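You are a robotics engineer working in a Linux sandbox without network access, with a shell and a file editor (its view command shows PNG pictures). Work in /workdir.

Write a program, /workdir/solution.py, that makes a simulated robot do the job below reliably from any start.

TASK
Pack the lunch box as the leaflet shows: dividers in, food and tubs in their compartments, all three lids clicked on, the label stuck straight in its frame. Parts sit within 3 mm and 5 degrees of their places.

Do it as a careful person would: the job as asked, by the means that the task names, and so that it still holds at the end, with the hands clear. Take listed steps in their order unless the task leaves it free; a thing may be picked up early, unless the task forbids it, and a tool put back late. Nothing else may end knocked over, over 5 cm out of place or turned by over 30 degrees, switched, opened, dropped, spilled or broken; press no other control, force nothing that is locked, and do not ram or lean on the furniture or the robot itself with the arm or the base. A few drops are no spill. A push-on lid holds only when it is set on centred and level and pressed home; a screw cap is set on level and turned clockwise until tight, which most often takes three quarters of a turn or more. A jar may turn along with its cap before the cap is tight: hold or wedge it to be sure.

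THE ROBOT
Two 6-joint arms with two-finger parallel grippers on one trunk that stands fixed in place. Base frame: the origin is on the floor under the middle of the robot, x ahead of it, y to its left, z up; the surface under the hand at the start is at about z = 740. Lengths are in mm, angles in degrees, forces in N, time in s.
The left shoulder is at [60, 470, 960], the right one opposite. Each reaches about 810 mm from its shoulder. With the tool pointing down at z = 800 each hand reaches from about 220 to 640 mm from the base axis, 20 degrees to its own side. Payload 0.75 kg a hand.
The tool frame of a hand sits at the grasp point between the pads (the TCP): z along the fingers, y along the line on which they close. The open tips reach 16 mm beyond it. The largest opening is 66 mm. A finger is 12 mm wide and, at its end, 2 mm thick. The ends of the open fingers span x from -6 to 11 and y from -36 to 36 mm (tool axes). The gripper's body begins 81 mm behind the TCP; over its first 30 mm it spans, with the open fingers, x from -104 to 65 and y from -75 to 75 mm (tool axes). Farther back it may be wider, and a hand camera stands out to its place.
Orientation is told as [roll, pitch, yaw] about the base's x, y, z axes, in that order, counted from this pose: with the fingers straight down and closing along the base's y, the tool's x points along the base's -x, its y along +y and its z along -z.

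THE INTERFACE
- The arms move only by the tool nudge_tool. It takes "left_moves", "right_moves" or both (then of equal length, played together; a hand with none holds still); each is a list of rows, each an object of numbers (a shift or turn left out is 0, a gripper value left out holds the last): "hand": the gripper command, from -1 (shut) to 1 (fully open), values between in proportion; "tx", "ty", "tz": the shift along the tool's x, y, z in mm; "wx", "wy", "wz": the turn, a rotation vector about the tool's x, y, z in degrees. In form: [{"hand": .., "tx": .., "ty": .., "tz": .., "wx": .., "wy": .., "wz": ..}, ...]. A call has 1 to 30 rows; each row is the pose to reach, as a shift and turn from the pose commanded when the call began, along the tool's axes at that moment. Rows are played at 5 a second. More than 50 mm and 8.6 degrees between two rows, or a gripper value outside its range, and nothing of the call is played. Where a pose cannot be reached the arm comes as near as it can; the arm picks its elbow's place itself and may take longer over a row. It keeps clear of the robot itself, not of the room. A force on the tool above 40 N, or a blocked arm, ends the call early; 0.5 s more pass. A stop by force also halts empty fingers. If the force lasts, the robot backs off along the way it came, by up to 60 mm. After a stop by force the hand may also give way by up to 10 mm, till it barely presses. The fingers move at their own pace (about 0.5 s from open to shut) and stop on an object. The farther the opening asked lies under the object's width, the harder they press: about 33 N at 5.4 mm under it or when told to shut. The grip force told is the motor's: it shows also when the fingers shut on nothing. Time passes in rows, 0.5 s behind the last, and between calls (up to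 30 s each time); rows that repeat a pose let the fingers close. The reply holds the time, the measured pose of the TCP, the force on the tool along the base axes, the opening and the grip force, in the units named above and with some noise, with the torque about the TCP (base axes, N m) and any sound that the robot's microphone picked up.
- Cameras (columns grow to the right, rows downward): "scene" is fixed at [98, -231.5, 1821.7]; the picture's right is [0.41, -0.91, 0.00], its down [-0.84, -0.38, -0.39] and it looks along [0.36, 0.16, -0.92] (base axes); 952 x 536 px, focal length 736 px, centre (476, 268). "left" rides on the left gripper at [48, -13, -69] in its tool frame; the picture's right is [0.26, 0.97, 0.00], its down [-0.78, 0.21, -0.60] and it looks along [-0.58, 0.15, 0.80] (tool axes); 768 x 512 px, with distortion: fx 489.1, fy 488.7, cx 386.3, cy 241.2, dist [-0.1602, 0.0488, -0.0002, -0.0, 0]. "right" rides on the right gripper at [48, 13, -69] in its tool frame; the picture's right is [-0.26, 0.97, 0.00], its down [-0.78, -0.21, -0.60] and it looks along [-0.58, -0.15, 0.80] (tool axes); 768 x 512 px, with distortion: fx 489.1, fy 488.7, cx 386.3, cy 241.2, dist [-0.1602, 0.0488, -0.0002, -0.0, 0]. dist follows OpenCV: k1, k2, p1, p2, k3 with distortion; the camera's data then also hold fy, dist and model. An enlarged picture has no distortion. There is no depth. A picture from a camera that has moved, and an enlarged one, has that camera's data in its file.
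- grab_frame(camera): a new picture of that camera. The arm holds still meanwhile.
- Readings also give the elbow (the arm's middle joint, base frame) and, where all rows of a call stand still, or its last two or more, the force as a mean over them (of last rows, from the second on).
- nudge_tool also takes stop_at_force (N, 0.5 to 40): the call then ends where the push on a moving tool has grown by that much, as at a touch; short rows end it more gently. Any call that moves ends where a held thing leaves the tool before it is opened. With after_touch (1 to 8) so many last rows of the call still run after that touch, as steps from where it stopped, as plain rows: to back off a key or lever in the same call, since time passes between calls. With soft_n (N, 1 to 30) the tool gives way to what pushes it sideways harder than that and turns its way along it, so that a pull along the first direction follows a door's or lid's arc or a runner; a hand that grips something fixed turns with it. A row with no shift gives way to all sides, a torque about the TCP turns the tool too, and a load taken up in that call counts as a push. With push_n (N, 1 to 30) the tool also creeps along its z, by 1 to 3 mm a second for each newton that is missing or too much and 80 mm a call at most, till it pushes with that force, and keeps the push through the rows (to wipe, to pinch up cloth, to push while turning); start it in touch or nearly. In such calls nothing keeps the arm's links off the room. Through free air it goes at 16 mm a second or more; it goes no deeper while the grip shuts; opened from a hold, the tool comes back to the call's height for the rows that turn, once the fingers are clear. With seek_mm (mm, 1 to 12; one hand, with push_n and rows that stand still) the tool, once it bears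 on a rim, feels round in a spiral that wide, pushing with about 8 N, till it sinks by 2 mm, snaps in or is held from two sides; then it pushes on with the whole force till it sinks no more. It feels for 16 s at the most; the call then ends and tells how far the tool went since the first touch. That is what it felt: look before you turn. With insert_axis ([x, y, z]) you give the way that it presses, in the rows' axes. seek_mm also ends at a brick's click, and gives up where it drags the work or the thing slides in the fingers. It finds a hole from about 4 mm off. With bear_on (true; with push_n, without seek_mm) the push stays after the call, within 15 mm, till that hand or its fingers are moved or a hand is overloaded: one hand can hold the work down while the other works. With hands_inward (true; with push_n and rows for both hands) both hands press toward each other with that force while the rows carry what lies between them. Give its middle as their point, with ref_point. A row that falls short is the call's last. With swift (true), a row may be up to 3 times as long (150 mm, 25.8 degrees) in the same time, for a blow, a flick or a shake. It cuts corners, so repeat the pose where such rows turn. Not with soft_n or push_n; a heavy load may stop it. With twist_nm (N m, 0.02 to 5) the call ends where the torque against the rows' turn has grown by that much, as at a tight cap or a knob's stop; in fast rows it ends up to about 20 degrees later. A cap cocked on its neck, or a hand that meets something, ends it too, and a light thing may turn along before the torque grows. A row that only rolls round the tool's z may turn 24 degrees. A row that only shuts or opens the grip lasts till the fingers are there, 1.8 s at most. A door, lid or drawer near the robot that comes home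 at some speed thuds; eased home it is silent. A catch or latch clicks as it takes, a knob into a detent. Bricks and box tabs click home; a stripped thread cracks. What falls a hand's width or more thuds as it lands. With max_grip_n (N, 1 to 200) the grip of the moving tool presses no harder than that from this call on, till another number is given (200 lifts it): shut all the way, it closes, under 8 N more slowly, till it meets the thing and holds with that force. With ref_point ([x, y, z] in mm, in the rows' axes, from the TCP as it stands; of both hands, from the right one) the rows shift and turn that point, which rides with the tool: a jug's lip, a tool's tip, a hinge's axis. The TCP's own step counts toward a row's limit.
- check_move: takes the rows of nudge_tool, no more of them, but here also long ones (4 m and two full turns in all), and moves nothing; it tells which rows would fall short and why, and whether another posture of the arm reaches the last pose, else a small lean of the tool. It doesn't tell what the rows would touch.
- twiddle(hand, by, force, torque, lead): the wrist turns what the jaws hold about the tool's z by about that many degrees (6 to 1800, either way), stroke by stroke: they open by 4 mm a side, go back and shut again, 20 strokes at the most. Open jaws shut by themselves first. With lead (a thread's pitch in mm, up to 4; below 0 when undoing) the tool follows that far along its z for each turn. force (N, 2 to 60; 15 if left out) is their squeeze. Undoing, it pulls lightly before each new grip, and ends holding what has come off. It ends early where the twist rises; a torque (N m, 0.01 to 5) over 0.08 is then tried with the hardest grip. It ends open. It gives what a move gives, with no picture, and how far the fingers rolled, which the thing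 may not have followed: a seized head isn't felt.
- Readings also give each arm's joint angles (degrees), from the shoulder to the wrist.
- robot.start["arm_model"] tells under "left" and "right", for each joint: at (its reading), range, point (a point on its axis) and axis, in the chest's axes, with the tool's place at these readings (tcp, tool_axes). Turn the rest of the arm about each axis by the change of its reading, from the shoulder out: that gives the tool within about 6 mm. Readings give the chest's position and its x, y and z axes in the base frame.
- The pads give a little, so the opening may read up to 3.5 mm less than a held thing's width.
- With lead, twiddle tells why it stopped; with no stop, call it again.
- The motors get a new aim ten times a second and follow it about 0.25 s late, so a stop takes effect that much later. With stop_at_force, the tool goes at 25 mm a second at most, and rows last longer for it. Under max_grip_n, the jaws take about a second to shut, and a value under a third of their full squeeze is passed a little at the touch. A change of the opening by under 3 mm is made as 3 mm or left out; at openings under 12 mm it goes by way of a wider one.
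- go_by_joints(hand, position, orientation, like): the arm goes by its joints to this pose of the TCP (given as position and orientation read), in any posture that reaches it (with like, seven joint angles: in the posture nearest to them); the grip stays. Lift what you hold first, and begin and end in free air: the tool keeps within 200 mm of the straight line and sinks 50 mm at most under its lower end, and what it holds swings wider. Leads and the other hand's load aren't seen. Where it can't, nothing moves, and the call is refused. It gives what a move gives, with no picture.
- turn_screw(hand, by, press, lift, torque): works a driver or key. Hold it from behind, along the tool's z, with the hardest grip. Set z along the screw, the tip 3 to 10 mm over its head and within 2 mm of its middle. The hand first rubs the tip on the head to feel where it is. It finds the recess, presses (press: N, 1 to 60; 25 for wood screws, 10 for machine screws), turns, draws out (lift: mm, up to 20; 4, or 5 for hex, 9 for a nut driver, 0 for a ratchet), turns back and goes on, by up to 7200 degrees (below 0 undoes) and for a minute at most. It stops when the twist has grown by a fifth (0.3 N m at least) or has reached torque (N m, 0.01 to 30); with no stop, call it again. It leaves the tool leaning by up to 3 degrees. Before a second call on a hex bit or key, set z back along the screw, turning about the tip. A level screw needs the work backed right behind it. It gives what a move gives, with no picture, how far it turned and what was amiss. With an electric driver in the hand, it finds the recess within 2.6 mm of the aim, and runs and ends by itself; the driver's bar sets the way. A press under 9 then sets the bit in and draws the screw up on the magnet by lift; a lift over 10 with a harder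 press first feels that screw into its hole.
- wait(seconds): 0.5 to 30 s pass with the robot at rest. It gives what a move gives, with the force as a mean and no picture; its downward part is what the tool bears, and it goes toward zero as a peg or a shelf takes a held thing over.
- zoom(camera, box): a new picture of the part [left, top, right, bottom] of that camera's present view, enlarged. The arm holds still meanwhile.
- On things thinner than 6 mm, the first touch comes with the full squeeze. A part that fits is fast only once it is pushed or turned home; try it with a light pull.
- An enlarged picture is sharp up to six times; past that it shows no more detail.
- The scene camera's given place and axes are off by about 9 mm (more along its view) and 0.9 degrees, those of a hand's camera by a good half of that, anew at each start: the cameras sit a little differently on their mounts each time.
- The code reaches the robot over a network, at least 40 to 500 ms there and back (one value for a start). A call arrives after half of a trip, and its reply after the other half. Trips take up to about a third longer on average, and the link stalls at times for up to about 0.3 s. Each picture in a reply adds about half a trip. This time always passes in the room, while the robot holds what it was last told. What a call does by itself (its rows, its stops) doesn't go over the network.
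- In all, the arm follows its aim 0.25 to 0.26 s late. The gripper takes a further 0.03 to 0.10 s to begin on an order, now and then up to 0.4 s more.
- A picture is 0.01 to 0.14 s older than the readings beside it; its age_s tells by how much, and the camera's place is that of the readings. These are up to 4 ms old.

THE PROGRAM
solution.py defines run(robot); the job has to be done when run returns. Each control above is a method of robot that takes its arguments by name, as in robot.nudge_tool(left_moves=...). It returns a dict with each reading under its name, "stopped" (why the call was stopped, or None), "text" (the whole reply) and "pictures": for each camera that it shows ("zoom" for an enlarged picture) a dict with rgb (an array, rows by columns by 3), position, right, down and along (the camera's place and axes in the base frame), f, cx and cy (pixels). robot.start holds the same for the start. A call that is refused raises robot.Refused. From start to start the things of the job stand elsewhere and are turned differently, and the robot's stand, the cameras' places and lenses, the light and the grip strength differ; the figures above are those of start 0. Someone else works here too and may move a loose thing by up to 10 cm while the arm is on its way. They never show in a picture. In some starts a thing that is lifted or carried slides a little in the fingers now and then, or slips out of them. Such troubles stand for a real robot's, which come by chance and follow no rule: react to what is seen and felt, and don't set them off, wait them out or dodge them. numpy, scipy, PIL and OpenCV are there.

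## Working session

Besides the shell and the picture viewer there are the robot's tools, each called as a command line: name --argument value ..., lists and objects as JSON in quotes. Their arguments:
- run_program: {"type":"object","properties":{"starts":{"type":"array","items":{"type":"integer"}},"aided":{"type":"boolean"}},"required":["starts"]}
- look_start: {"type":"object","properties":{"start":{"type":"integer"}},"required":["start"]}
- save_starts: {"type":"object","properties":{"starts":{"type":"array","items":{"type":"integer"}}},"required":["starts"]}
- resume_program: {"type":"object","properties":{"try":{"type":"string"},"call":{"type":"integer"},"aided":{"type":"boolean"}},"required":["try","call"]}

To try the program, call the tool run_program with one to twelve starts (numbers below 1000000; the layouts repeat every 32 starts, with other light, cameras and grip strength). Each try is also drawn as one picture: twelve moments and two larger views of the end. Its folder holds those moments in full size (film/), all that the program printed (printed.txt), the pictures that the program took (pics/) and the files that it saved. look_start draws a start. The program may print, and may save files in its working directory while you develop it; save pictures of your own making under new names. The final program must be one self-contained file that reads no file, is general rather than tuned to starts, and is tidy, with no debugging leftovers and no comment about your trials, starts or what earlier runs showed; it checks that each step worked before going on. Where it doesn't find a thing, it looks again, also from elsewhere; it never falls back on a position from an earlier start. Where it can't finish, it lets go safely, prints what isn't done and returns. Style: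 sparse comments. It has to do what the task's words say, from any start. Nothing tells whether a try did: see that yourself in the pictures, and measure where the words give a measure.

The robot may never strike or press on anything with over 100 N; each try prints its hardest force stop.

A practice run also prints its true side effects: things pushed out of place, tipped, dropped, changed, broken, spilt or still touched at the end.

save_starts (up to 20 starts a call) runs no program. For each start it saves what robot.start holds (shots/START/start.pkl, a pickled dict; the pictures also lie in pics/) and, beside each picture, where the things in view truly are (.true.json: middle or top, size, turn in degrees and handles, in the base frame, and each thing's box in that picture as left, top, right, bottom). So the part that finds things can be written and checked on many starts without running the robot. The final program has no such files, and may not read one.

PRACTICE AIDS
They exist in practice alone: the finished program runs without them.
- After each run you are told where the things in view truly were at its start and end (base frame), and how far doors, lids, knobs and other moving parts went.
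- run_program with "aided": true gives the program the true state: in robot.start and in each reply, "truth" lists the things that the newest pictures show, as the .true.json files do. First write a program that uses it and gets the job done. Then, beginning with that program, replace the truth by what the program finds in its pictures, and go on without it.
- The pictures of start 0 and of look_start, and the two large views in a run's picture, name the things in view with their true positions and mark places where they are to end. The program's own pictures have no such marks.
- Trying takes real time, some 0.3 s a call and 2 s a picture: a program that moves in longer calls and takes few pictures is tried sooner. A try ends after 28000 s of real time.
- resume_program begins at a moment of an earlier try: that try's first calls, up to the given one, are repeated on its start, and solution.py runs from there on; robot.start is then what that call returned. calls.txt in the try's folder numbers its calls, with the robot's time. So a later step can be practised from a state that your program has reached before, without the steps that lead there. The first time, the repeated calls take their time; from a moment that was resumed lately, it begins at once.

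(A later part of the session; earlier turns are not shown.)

run_program --starts '[0,2,8,31,37,46]' --aided true

```text
start 0: the program ran to its end; ended at 1484 s after 742 calls; force stops 0; side effects: none; picture: runs/038_start0/film.png
truly, at the start (base frame, mm): cream lunch box middle [429.0, -148.0, 765.0], turned -93.0 degrees; long divider middle [673.0, -144.0, 766.0], turned -76.0 degrees; short divider middle [605.0, -161.0, 766.0], turned -76.0 degrees; short divider middle [639.0, -153.0, 766.0], turned -76.0 degrees; small croquette middle [427.0, 293.0, 759.0], turned -94.0 degrees; glazed rib middle [419.0, 194.0, 758.0], turned -94.0 degrees; rice roll slice middle [412.0, 99.0, 755.0], turned -94.0 degrees; rice roll slice middle [336.0, 105.0, 755.0], turned -94.0 degrees; chicken bite middle [350.0, 304.0, 758.0], turned -94.0 degrees; chicken bite middle [345.0, 237.0, 758.0], turned -94.0 degrees; chicken bite middle [339.0, 170.0, 758.0], turned -94.0 degrees; radish tub middle [718.0, 197.0, 755.0], turned 111.0 degrees; sauce tub middle [574.0, 187.0, 755.0], turned 140.0 degrees; lunch box label middle [577.0, -442.0, 815.0], turned -83.0 degrees; round tub lid middle [609.0, 66.0, 745.0], turned 114.0 degrees; round tub lid middle [578.0, 283.0, 745.0], turned -166.0 degrees
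truly, at the end (base frame, mm): cream lunch box middle [430.0, -151.0, 765.0], turned -93.0 degrees; long divider middle [430.0, -151.0, 764.0], turned -93.0 degrees; short divider middle [432.0, -111.0, 764.0], turned -3.0 degrees; short divider middle [428.0, -191.0, 764.0], turned -3.0 degrees; small croquette middle [477.0, -73.0, 759.0], turned -93.0 degrees; glazed rib middle [472.0, -151.0, 758.0], turned -93.0 degrees; rice roll slice middle [413.0, -70.0, 755.0], turned -121.0 degrees; rice roll slice middle [371.0, -68.0, 755.0], turned -120.0 degrees; chicken bite middle [487.0, -252.0, 758.0], turned -162.0 degrees; chicken bite middle [450.0, -232.0, 758.0], turned -157.0 degrees; chicken bite middle [488.0, -215.0, 758.0], turned -158.0 degrees; radish tub middle [387.0, -149.0, 759.0], turned 31.0 degrees; sauce tub middle [381.0, -230.0, 759.0], turned 91.0 degrees; lunch box label middle [430.0, -151.0, 793.0], turned -93.0 degrees; round tub lid middle [387.0, -149.0, 773.0], turned 89.0 degrees; round tub lid middle [381.0, -230.0, 773.0], turned 86.0 degrees

start 2: the program ran to its end; ended at 1373 s after 623 calls; force stops 1, the hardest at 43 N; side effects: none; picture: runs/038_start2/film.png
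truly, at the start (base frame, mm): cream lunch box middle [348.0, -179.0, 765.0], turned -86.0 degrees; long divider middle [564.0, -134.0, 766.0], turned -89.0 degrees; short divider middle [494.0, -136.0, 766.0], turned -89.0 degrees; short divider middle [529.0, -135.0, 766.0], turned -89.0 degrees; small croquette middle [323.0, 278.0, 759.0], turned -85.0 degrees; glazed rib middle [332.0, 178.0, 758.0], turned -85.0 degrees; rice roll slice middle [340.0, 83.0, 755.0], turned -85.0 degrees; rice roll slice middle [264.0, 77.0, 755.0], turned -85.0 degrees; chicken bite middle [245.0, 276.0, 758.0], turned -85.0 degrees; chicken bite middle [251.0, 209.0, 758.0], turned -85.0 degrees; chicken bite middle [256.0, 142.0, 758.0], turned -85.0 degrees; radish tub middle [486.0, 236.0, 755.0], turned 91.0 degrees; sauce tub middle [589.0, 236.0, 755.0], turned -17.0 degrees; lunch box label middle [482.0, -386.0, 815.0], turned -101.0 degrees; round tub lid middle [452.0, 28.0, 745.0], turned -165.0 degrees; round tub lid middle [547.0, 131.0, 745.0], turned 150.0 degrees
truly, at the end (base frame, mm): cream lunch box middle [365.0, -164.0, 765.0], turned -87.0 degrees; long divider middle [365.0, -159.0, 787.0], turned -87.0 degrees; short divider middle [367.0, -195.0, 800.0], turned -177.0 degrees; short divider middle [363.0, -119.0, 795.0], turned -176.0 degrees; small croquette middle [404.0, -82.0, 759.0], turned -87.0 degrees; glazed rib middle [407.0, -162.0, 758.0], turned -87.0 degrees; rice roll slice middle [336.0, -87.0, 755.0], turned -141.0 degrees; rice roll slice middle [297.0, -87.0, 755.0], turned -64.0 degrees; chicken bite middle [393.0, -244.0, 758.0], turned -141.0 degrees; chicken bite middle [433.0, -260.0, 758.0], turned -105.0 degrees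; chicken bite middle [429.0, -220.0, 758.0], turned -172.0 degrees; radish tub middle [322.0, -167.0, 759.0], turned 50.0 degrees; sauce tub middle [325.0, -251.0, 759.0], turned -76.0 degrees; lunch box label middle [482.0, -386.0, 815.0], turned -101.0 degrees; round tub lid middle [325.0, -251.0, 773.0], turned 153.0 degrees; round tub lid middle [322.0, -167.0, 773.0], turned 93.0 degrees

start 8: the program ran to its end; ended at 826 s after 439 calls; force stops 0; side effects: none; picture: runs/038_start8/film.png
truly, at the start (base frame, mm): cream lunch box middle [366.0, -174.0, 765.0], turned -8.0 degrees; long divider middle [602.0, -125.0, 766.0], turned -90.0 degrees; short divider middle [532.0, -125.0, 766.0], turned -90.0 degrees; short divider middle [567.0, -125.0, 766.0], turned -90.0 degrees; small croquette middle [350.0, 251.0, 759.0], turned -89.0 degrees; glazed rib middle [351.0, 151.0, 758.0], turned -89.0 degrees; rice roll slice middle [352.0, 55.0, 755.0], turned -89.0 degrees; rice roll slice middle [276.0, 55.0, 755.0], turned -89.0 degrees; chicken bite middle [272.0, 254.0, 758.0], turned -89.0 degrees; chicken bite middle [272.0, 187.0, 758.0], turned -89.0 degrees; chicken bite middle [273.0, 120.0, 758.0], turned -89.0 degrees; radish tub middle [476.0, 39.0, 755.0], turned 63.0 degrees; sauce tub middle [579.0, 37.0, 755.0], turned 1.0 degrees; lunch box label middle [486.0, -459.0, 815.0], turned -79.0 degrees; round tub lid middle [733.0, 214.0, 745.0], turned -175.0 degrees; round tub lid middle [599.0, 274.0, 745.0], turned 104.0 degrees
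truly, at the end (base frame, mm): cream lunch box middle [368.0, -172.0, 765.0], turned -8.0 degrees; long divider middle [368.0, -172.0, 764.0], turned -8.0 degrees; short divider middle [408.0, -178.0, 764.0], turned -98.0 degrees; short divider middle [328.0, -166.0, 764.0], turned -98.0 degrees; small croquette middle [296.0, -120.0, 759.0], turned -8.0 degrees; glazed rib middle [372.0, -130.0, 758.0], turned -7.0 degrees; rice roll slice middle [285.0, -184.0, 755.0], turned -99.0 degrees; rice roll slice middle [279.0, -224.0, 755.0], turned -108.0 degrees; chicken bite middle [474.0, -125.0, 758.0], turned -21.0 degrees; chicken bite middle [451.0, -159.0, 758.0], turned -126.0 degrees; chicken bite middle [438.0, -120.0, 758.0], turned -97.0 degrees; radish tub middle [362.0, -215.0, 759.0], turned 25.0 degrees; sauce tub middle [441.0, -226.0, 759.0], turned -82.0 degrees; lunch box label middle [486.0, -459.0, 815.0], turned -79.0 degrees; round tub lid middle [733.0, 214.0, 745.0], turned -175.0 degrees; round tub lid middle [599.0, 274.0, 745.0], turned 104.0 degrees

start 31: the program ran to its end; ended at 1317 s after 693 calls; force stops 0; side effects: none; picture: runs/038_start31/film.png
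truly, at the start (base frame, mm): cream lunch box middle [313.0, -39.0, 765.0], turned -91.0 degrees; long divider middle [588.0, -81.0, 766.0], turned -88.0 degrees; short divider middle [518.0, -84.0, 766.0], turned -88.0 degrees; short divider middle [553.0, -82.0, 766.0], turned -88.0 degrees; small croquette middle [295.0, 384.0, 759.0], turned -84.0 degrees; glazed rib middle [306.0, 285.0, 758.0], turned -84.0 degrees; rice roll slice middle [316.0, 190.0, 755.0], turned -84.0 degrees; rice roll slice middle [241.0, 182.0, 755.0], turned -84.0 degrees; chicken bite middle [217.0, 380.0, 758.0], turned -84.0 degrees; chicken bite middle [224.0, 313.0, 758.0], turned -84.0 degrees; chicken bite middle [232.0, 246.0, 758.0], turned -84.0 degrees; radish tub middle [539.0, 278.0, 755.0], turned -69.0 degrees; sauce tub middle [457.0, 340.0, 755.0], turned -73.0 degrees; lunch box label middle [447.0, -345.0, 815.0], turned -73.0 degrees; round tub lid middle [545.0, 97.0, 745.0], turned 8.0 degrees; round tub lid middle [430.0, 184.0, 745.0], turned -163.0 degrees
truly, at the end (base frame, mm): cream lunch box middle [319.0, -34.0, 765.0], turned -91.0 degrees; long divider middle [319.0, -33.0, 764.0], turned -91.0 degrees; short divider middle [318.0, -74.0, 764.0], turned -1.0 degrees; short divider middle [337.0, 0.0, 805.0], turned 179.0 degrees; small croquette middle [363.0, 45.0, 759.0], turned -90.0 degrees; glazed rib middle [362.0, -33.0, 758.0], turned -90.0 degrees; rice roll slice middle [297.0, 46.0, 755.0], turned -100.0 degrees; rice roll slice middle [256.0, 47.0, 755.0], turned -82.0 degrees; chicken bite middle [343.0, -116.0, 758.0], turned -39.0 degrees; chicken bite middle [380.0, -133.0, 758.0], turned -37.0 degrees; chicken bite middle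 [381.0, -96.0, 758.0], turned -86.0 degrees; radish tub middle [274.0, -31.0, 759.0], turned -101.0 degrees; sauce tub middle [275.0, -114.0, 759.0], turned -135.0 degrees; lunch box label middle [447.0, -345.0, 815.0], turned -73.0 degrees; round tub lid middle [274.0, -31.0, 773.0], turned -10.0 degrees; round tub lid middle [430.0, 184.0, 745.0], turned -163.0 degrees

start 37: the program ran to its end; ended at 1286 s after 657 calls; force stops 0; side effects: none; picture: runs/038_start37/film.png
truly, at the start (base frame, mm): cream lunch box middle [299.0, -238.0, 765.0], turned -85.0 degrees; long divider middle [514.0, -206.0, 766.0], turned -102.0 degrees; short divider middle [446.0, -192.0, 766.0], turned -102.0 degrees; short divider middle [480.0, -199.0, 766.0], turned -102.0 degrees; small croquette middle [339.0, 209.0, 759.0], turned -84.0 degrees; glazed rib middle [349.0, 109.0, 758.0], turned -84.0 degrees; rice roll slice middle [358.0, 14.0, 755.0], turned -84.0 degrees; rice roll slice middle [282.0, 7.0, 755.0], turned -84.0 degrees; chicken bite middle [261.0, 205.0, 758.0], turned -84.0 degrees; chicken bite middle [267.0, 139.0, 758.0], turned -84.0 degrees; chicken bite middle [274.0, 72.0, 758.0], turned -84.0 degrees; radish tub middle [622.0, 123.0, 755.0], turned 12.0 degrees; sauce tub middle [474.0, 216.0, 755.0], turned -62.0 degrees; lunch box label middle [508.0, -510.0, 815.0], turned -89.0 degrees; round tub lid middle [488.0, 2.0, 745.0], turned -18.0 degrees; round tub lid middle [518.0, 116.0, 745.0], turned -173.0 degrees
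truly, at the end (base frame, mm): cream lunch box middle [384.0, -241.0, 765.0], turned -62.0 degrees; long divider middle [386.0, -247.0, 787.0], turned -62.0 degrees; short divider middle [405.0, -282.0, 794.0], turned -151.0 degrees; short divider middle [368.0, -212.0, 799.0], turned -153.0 degrees; small croquette middle [382.0, -151.0, 759.0], turned -62.0 degrees; glazed rib middle [421.0, -222.0, 758.0], turned -61.0 degrees; rice roll slice middle [324.0, -181.0, 755.0], turned -106.0 degrees; rice roll slice middle [290.0, -202.0, 755.0], turned -100.0 degrees; chicken bite middle [467.0, -264.0, 758.0], turned -103.0 degrees; chicken bite middle [486.0, -298.0, 758.0], turned -170.0 degrees; chicken bite middle [444.0, -300.0, 758.0], turned -130.0 degrees; radish tub middle [622.0, 123.0, 755.0], turned 12.0 degrees; sauce tub middle [474.0, 216.0, 755.0], turned -62.0 degrees; lunch box label middle [508.0, -510.0, 815.0], turned -89.0 degrees; round tub lid middle [488.0, 2.0, 745.0], turned -18.0 degrees; round tub lid middle [518.0, 116.0, 745.0], turned -173.0 degrees

start 46: the program ran to its end; ended at 295 s after 132 calls; force stops 0; side effects: none; picture: runs/038_start46/film.png
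truly, at the start (base frame, mm): cream lunch box middle [418.0, -158.0, 765.0], turned -4.0 degrees; long divider middle [667.0, -200.0, 766.0], turned -89.0 degrees; short divider middle [597.0, -201.0, 766.0], turned -89.0 degrees; short divider middle [632.0, -200.0, 766.0], turned -89.0 degrees; small croquette middle [400.0, 307.0, 759.0], turned -90.0 degrees; glazed rib middle [400.0, 208.0, 758.0], turned -90.0 degrees; rice roll slice middle [399.0, 112.0, 755.0], turned -90.0 degrees; rice roll slice middle [323.0, 113.0, 755.0], turned -90.0 degrees; chicken bite middle [322.0, 312.0, 758.0], turned -90.0 degrees; chicken bite middle [322.0, 245.0, 758.0], turned -90.0 degrees; chicken bite middle [322.0, 178.0, 758.0], turned -90.0 degrees; radish tub middle [530.0, 116.0, 755.0], turned -122.0 degrees; sauce tub middle [526.0, 212.0, 755.0], turned -103.0 degrees; lunch box label middle [606.0, -472.0, 815.0], turned -56.0 degrees; round tub lid middle [477.0, -8.0, 745.0], turned 10.0 degrees; round tub lid middle [696.0, 220.0, 745.0], turned 168.0 degrees
truly, at the end (base frame, mm): cream lunch box middle [421.0, -155.0, 765.0], turned -3.0 degrees; long divider middle [419.0, -152.0, 787.0], turned -4.0 degrees; short divider middle [603.0, -200.0, 766.0], turned -89.0 degrees; short divider middle [638.0, -199.0, 766.0], turned -89.0 degrees; small croquette middle [400.0, 307.0, 759.0], turned -90.0 degrees; glazed rib middle [400.0, 208.0, 758.0], turned -90.0 degrees; rice roll slice middle [399.0, 112.0, 755.0], turned -90.0 degrees; rice roll slice middle [323.0, 113.0, 755.0], turned -90.0 degrees; chicken bite middle [322.0, 312.0, 758.0], turned -90.0 degrees; chicken bite middle [322.0, 245.0, 758.0], turned -90.0 degrees; chicken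 bite middle [322.0, 178.0, 758.0], turned -90.0 degrees; radish tub middle [530.0, 116.0, 755.0], turned -122.0 degrees; sauce tub middle [526.0, 212.0, 755.0], turned -103.0 degrees; lunch box label middle [606.0, -472.0, 815.0], turned -56.0 degrees; round tub lid middle [477.0, -8.0, 745.0], turned 10.0 degrees; round tub lid middle [696.0, 220.0, 745.0], turned 168.0 degrees
```

```bash
cd /workdir; wc -l src/*.py; cat dev/log.sh; ls runs | tail -8; cat dev/build.sh
```

```text
   283 src/10_core.py
   254 src/20_arm.py
   219 src/30_calib.py
   277 src/40_things.py
   162 src/50_plan.py
   299 src/60_cell.py
   302 src/70_job.py
   295 src/80_lids.py
  2091 total
#!/bin/bash
# log.sh RUN [pattern to drop]
grep -v -E "${2:-lower|sight|divider}" /workdir/runs/$(printf %03d $1)_*${3}/dev.txt | cut -c1-210
037_start31
037_start8
038_start0
038_start2
038_start31
038_start37
038_start46
038_start8
#!/bin/bash
# build.sh final | build.sh [-r RUN CALL] [extra dev files]
cd /workdir
if [ "$1" = final ]; then cat src/*.py | grep -v -E '^\s*(dbg|checkpoint)\(' > solution.py
else
  cat src/*.py > solution.py
  if [ "$1" = -r ]; then
    python3 -c "
import glob,base64,zlib
f=glob.glob('runs/%03d_*/cp_$3.pkl'%int('$2'))[0]
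print('\n_CALL=$3\n_STATE=%r'%base64.b64encode(zlib.compress(open(f,'rb').read())).decode())" >> solution.py || exit 1
    shift 3
  fi
  cat "$@" dev/wrap.py >> solution.py
fi
python3 -m py_compile solution.py
```

```bash
cd /workdir; cat src/70_job.py
```

```text
# ---------------------------------------------------------------- pick and place

SKIRT = 8.5
SLIDING = np.array([3.0, 0.7, 2.0, 0.5, 3.0, 2.0])


def holds(arm, kind):
    return arm.gap == 0 and arm.width > max(0.5, kind.width - 8)


class Packer(Cell):
    def lookout(self, arm, tool, thing, gap):
        """A pose close above a grasp from which the hand's camera sees the thing."""
        points, solids = hand_points(gap), self.solids()
        for height in range(50 if thing.kind is BIG_LID else int(thing.kind.height - thing.kind.hold) + 22, 130, 6):
            for pose in (tool * Pose([14, 0, height / tool.R[2, 2]]), tool * Pose([0, 0, height / tool.R[2, 2]])):
                if clearance([pose], points, solids)[0] > 11 and arm.joints(pose, None, 2, 2) is not None:
                    return pose
        return tool.up(CARRY - TABLE)

    def spot(self, arm, thing):
        """Corrects a loose thing's pose by the hand's camera; for a thing in the box, the arm's."""
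        kind, before = thing.kind, thing.pose
        if thing.box and kind is not BIG_LID:
            self.trimmed_glance(arm)
            return
        view = self.glance(arm)
        if isinstance(kind, Divider):
            pose, fitting, visible = fit_pose(kind, thing.pose, [view], LYING * [0, 1, 1, 1, 1, 0.3] + 0.01, 6.0)
            seen = fitting > 0.6 and visible > 0.15
            thing.put(pose, thing.box)
        else:
            seen = self.resight(view, thing, 14, 0)
        if not seen:
            thing.lose(before.p)
            raise Mishap("the %s isn't where it was" % kind.name)
        dbg("   spot", before.to(thing.pose)[[0, 1, 5]])

    def hide_others(self, view, thing):
        for solid in walls(self.box.pose, *BOX, 3):
            if (view.pose.p - solid.pose.p) @ unit((solid.pose.p - self.box.pose.p) * [1, 1, 0]) > 0:
                view.hide(solid.corners(), 2)
        for other in self.things:
            if other.box and other is not thing and other.seat.p[2] + other.kind.height > thing.seat.p[2] + 10:
                view.hide(other.pose(other.kind.hull), 1.2 * view.pixels_per_mm(other.pose.p))

    def take(self, thing, plan):
        """Returns the thing's pose in tool axes."""
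        arm, kind = plan.arm, thing.kind
        self.travel(arm, self.lookout(arm, thing.pose * plan.taking, thing, plan.gap), gap=plan.gap)
        self.spot(arm, thing)
        tool = thing.pose * plan.taking
        height = max(kind.height - kind.hold + 12, min(arm.pose.p[2] - tool.p[2], 45))
        above = tool * Pose([0, 0, height / tool.R[2, 2]])
        above = above if arm.joints(above, arm.q, 2, 2) is not None else tool.up(height)
        arm.go(above, speed=70)
        if plan.gap - grip_width(kind) < 12:
            arm.settle(above, 1.0, PAD, 2.5, 1.5)
        self.lower(arm, tool, 14 if thing.box else 45)
        arm.settle(tool, 1.0 if thing.box else 1.5, PAD, 3.0 if kind.height > 35 else 1.5, 1.2, 4)
        width = arm.set_gap(0, kind.squeeze)
        dbg("   grip", tool.to(arm.pose), "width %.1f force %.1f" % (width, arm.reply[arm.side + "_finger_force"]))
        if abs(width - kind.width) > 4.5 or width < 0.8:
            arm.set_gap(plan.gap)
            raise Mishap("the fingers missed the %s" % kind.name)
        held, ideal = arm.pose.inv() * thing.pose, plan.hanging.inv()
        ideal.p[[0, 2]] += (held(plan.taking(PAD)) - ideal(plan.taking(PAD)))[[0, 2]]
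        return ideal

    def lower(self, arm, goal, step):
        """Goes down in steps, so that whatever is in the way is only touched lightly."""
        way = arm.pose.p - goal.p
        way = way if norm(way[:2]) > 3.5 else UP * way[2]
        count = max(1, int(np.ceil((way[2] - 2) / step)))
        for left in range(count - 1, -1, -1):
            stage = goal.shifted(way * left / count)
            done = arm.go(stage, speed=45)
            dbg("      lower", stage.to(arm.pose), arm.force)
            if not done or arm.pose.p[2] - stage.p[2] > 4.5:
                raise Mishap("the %s hand met something on its way down" % arm.side)

    def withdraw(self, arm):
        """Draws the open fingers back along their own length."""
        back = arm.pose * Pose([0, 0, -26])
        if arm.pose.p[2] < CARRY + 10 and arm.pose.R[2, 2] > -0.995 and arm.joints(back, arm.q, 2, 2) is not None:
            arm.go(back, speed=50)

    def in_hand(self, arm, thing, held, views):
        sigma = SLIDING / thing.kind.rough ** np.array([0, 1, 0.5, 1, 1, 2])
        pose, fitting, visible = fit_pose(thing.kind.boxed, arm.pose * held, views, sigma, 7.0, arm.pose * Pose(PAD))
        dbg("   in hand", held.to(arm.pose.inv() * pose), "fit %.2f vis %.2f" % (fitting, visible), pose.p, "%.1f %.1f" % (pose.yaw, pose.tilt), truth_of("", pose.p))
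        return arm.pose.inv() * pose if fitting > 0.35 and visible > 0.15 else held

    def tool_for(self, kind, goal, held, plan):
        """The tool's pose that brings the held thing to its goal; round and soft things aren't set level anew."""
        tool = goal * held.inv()
        if kind.round or kind.rough > 1:
            R = (goal * plan.hanging).R
            R = R if kind.round else rz(goal.yaw - Pose(R=R @ held.R).yaw) @ R
            middle = UP * kind.height / 2
            tool = Pose(goal(middle) - R @ held(middle), R)
        return tool

    def carry(self, thing, plan, held, seat):
        """Brings a gripped thing above its seat in the box or, with no seat, its spot on the table. Returns goal and held."""
        arm, kind = plan.arm, thing.kind
        goal = self.box.pose * seat if seat else plan.end
        tool = self.tool_for(kind, goal, held, plan)
        change = arm.pose.to(tool)
        if seat and norm(change[:3]) < 15 and norm(change[3:]) < 14 and kind not in (LONG, SHORT, TUB_LID, BIG_LID):
            arm.go(arm.pose.up(3), tool.up(3), speed=20)
            return goal, held
        self.travel(arm, tool.up(CARRY - goal.p[2] if seat else 25), thing, held)
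        if not holds(arm, kind):
            raise Mishap("the %s slipped out" % kind.name)
        if not seat:
            return goal, held
        views = [self.track_box()]
        if norm((self.box.pose * seat).p - goal.p) > 12:
            raise Mishap("the box has moved")
        if kind is BIG_LID:
            views.append(self.glance(arm))
        elif kind in (LONG, SHORT):
            views.append(self.trimmed_glance(arm, (arm.pose * held)(kind.hull)))
        else:
            views = [self.trimmed_glance(arm, (arm.pose * held)(kind.hull))]
            for other in self.things:
                if other.box and kind.marks is None:
                    views[0].hide(other.pose(other.kind.hull))
        return self.box.pose * seat, self.in_hand(arm, thing, held, views)

    def set_down(self, thing, plan, goal, held, boxed):
        arm, kind = plan.arm, thing.kind
        tool = self.tool_for(kind, goal, held, plan)
        middle = held(UP * kind.height / 2)
        if kind is BIG_LID:
            self.hook_on(arm, goal, held)
            arm.set_gap(30)
            return thing.put(goal, self.box)
        if boxed and kind is TUB_LID:
            arm.go(tool.up(9), speed=50)
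            arm.settle(tool.up(9), 0.5, middle, 1.2, 1.0)
        elif boxed and arm.pose.p[2] > tool.p[2] + 15:
            entry = tool.up(TABLE + BOX[2] + 3 - goal.p[2])
            arm.go(entry, speed=50)
            arm.settle(entry, 1.2, middle, 2.0, 0.5 if kind in (LONG, SHORT) else 1.2)
        if kind in (LONG, SHORT):
            self.lower(arm, tool, 12)
            arm.go(tool.up(-4), speed=20, free=False)
        else:
            self.lower(arm, tool.up(1.5), 16 if boxed else 30)
            arm.settle(tool.up(1.5), 0.7 if boxed else 2.5, middle, 1.2, 1.2, 6)
        dbg("   release", tool.to(arm.pose), arm.force)
        arm.set_gap(self.room_to_open(arm, thing, goal.p[2] if kind is not TUB_LID else TABLE))
        self.withdraw(arm)
        thing.put(goal, self.box if boxed else None)

    def hook_on(self, arm, goal, held):
        """Hangs one corner of the big lid over the box, draws it against the walls and then lets the rest down."""
        far = -np.sign(held.inv().p[0])
        side = -np.sign(goal.inv()(arm.shoulder)[1])
        outward = np.array([far, side, 0.0])
        corner = outward * BOX + UP * SKIRT

        def tool(shift, height, lean):
            lid = goal * Pose(corner + shift * outward + height * UP, rot(lean * np.array([-5 * side, 3.5 * far, 0])))
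            return lid * Pose(-corner) * held.inv()

        arm.go(tool(3, SKIRT + 5, 1), speed=40)
        arm.settle(tool(3, SKIRT + 5, 1), 1.2, held(corner), 1.5, 0.6)
        for stage in (tool(3, 1.5, 1), tool(-2.5, 1.5, 1), tool(-2.5, 0.5, 0.4), tool(-2, -1.5, 0)):
            arm.go(stage, speed=14, free=False)
            dbg("      hook", stage.to(arm.pose), arm.force, truth_of("cream"))

    def room_to_open(self, arm, thing, floor):
        """The opening that leaves the fingers about as far from other things as from the one they let go."""
        solids = self.solids(thing) + [Solid(standing(0, 0, 0), 2000, 2000, floor - 1)]
        for play in (9, 7, 5.5, 4.5, 3.5):
            gap = min(OPENING, arm.width + 2 * play)
            if clearance([arm.pose], hand_points(round(gap)), solids)[0] > play / 2 - 1:
                break
        return gap

    def relay(self, thing, goal):
        """A plan to a free spot of the table from which the goal can be reached."""
        kind = thing.kind
        view = self.scene((370, 0), (180, 220))
        top, seen, grid = view.flat(view.rgb, (370, 0), (180, 220), TABLE, 2.0)
        level = top.mean(2)
        plain = seen & (np.ptp(top, axis=2) < 0.14 * level) & (np.abs(np.log(level / cv2.medianBlur(level, 5))) < 0.05)
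        plain &= np.abs(np.log(level / view.brightness)) < 0.3
        plain[:3] = plain[-3:] = plain[:, :3] = plain[:, -3:] = False
        room = 2.0 * cv2.distanceTransform(cv2.medianBlur(plain.view(np.uint8), 3), cv2.DIST_L2, 5)
        for solid in self.solids(thing) + ([Solid(self.tray, *TRAY)] if self.tray else []):
            room = np.minimum(room, solid.distance(grid + 3 * UP))
        reach = np.max([np.linalg.norm((grid - arm.shoulder)[..., :2], axis=-1) for arm in self.arms], 0)
        badness = np.abs(reach - 560) + 3 * np.maximum(kind.half[0] + 30 - room, 0) + 1e4 * (room < kind.half[1] + 7)
        best, solids = None, self.solids(thing)
        for _ in range(4):
            index = np.unravel_index(badness.argmin(), badness.shape)
            if badness[index] > 1e4 or best and best[0] < 8:
                break
            for yaw in (0,) if kind.round else (0, 45, 90, 135):
                spot = standing(*grid[index], yaw)
                if Solid(spot, *kind.half, 10, kind.corner).distance(grid[room < 1] + UP).min(initial=9) < 6:
                    continue
                second = best_plan(self.arms, kind, spot, goal, solids, self.leaflet)
                first = second and best_plan(self.arms, kind, thing.pose, spot, solids, self.leaflet)
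                if first and (not best or first.cost + second.cost < best[0]):
                    best = (first.cost + second.cost, first)
            badness[np.linalg.norm(grid - grid[index], axis=-1) < 30] = 2e4
        return best

    def move(self, thing, aside=False):
        """One pick and place toward the thing's place, or to a spot aside. Returns whether it went to its place."""
        kind, goal = thing.kind, self.box.pose * thing.place
        plan = not aside and best_plan(self.arms, kind, thing.pose, goal, self.solids(thing), self.leaflet,
                                       (4, 2.5) if thing.box and kind is not BIG_LID else (7, 4.5),
                                       (lambda arm, q: 10 * self.covering(arm, q)) if kind is BIG_LID else None)
        boxed = True
        if (not plan or plan.cost > 12 and not thing.box) and kind not in (LONG, SHORT, BIG_LID):
            relay = self.relay(thing, goal)
            if relay and (not plan or relay[0] + 6 < plan.cost):
                plan, boxed = relay[1], False
        if not plan:
            raise Failed("the %s can't be brought to its place" % kind.name)
        dbg(thing.kind.name, plan.arm.side, "boxed" if boxed else "relay", "cost %.1f lean %.0f" % (plan.cost, 180 - plan.taking.tilt), plan.end.p, plan.arm.joints(thing.pose * plan.taking), plan.arm.joints(plan.end * plan.hanging))
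        held = self.take(thing, plan)
        self.deliver(thing, plan, held, boxed)
        self.park(plan.arm)
        return boxed

    def deliver(self, thing, plan, held, boxed):
        arm, seat = plan.arm, self.box.pose.inv() * plan.end if boxed else None
        thing.lose()
        for _ in range(5):
            try:
                goal, held = self.carry(thing, plan, held, seat)
                return self.set_down(thing, plan, goal, held, boxed)
            except Mishap as mishap:
                dbg("   mishap", mishap)
                if not holds(arm, thing.kind):
                    thing.lose(arm.pose.p)
                    raise
        raise Failed("the %s doesn't go into its place" % thing.kind.name)

    def fetch(self, thing, aside=False):
        """Goes on until a thing has been set down at its place, or aside."""
        while True:
            checkpoint(self)
            thing.tries += 1
            if thing.tries > 12:
                raise Failed("the %s isn't in its place" % thing.kind.name)
            try:
                if not thing.pose:
                    self.find(thing)
                if not thing.box:
                    self.update(thing)
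                if self.move(thing, aside) or aside:
                    return
            except Mishap as mishap:
                dbg("   mishap", mishap)
                for arm in self.arms:
                    if arm.gap:
                        self.withdraw(arm)
                    self.park(arm)
                self.inspect()

    def inspect(self):
        """Measures where the things in the box lie."""
        view = self.track_box()
        blocked = view.hidden.copy()
        for thing in self.things:
            if thing.box:
                view.hidden = blocked.copy()
                if thing.kind not in (LONG, SHORT):
                    self.hide_others(view, thing)
                seen = self.resight(view, thing, 8, 2 if thing.kind.half[0] > 50 else 12)
                dbg("   lies", thing.kind.name, seen, thing.place.to(thing.seat)[[0, 1]], "%.1f" % wrap(thing.seat.yaw - thing.place.yaw, 180), true_seat(thing))
                if not seen and self.shown(view, thing):
                    thing.lose()

    def shown(self, view, thing):
        return view.shows(thing.pose(thing.look.outline(thing.pose, view.pose.p)[0])).mean() > 0.4

    def pack(self, things):
        """Moves the things in their order until all lie in their places."""
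        while True:
            amiss = [thing for thing in things if thing.miss()[0] > thing.limit or thing.miss()[1] > 4]
            for thing in things:
                thing.limit = thing.limit if thing in amiss else max(thing.limit, 2.85)
            if not amiss:
                return
            thing, middle_bite = amiss[0], self.of_kind(BITE)[-1]
            if thing.kind is BITE and thing is not middle_bite and middle_bite.box:
                self.fetch(middle_bite, aside=True)
            thing.placings += bool(thing.box)
            thing.limit = 2.3 + 0.2 * thing.placings
            self.fetch(thing)
            self.inspect()
```

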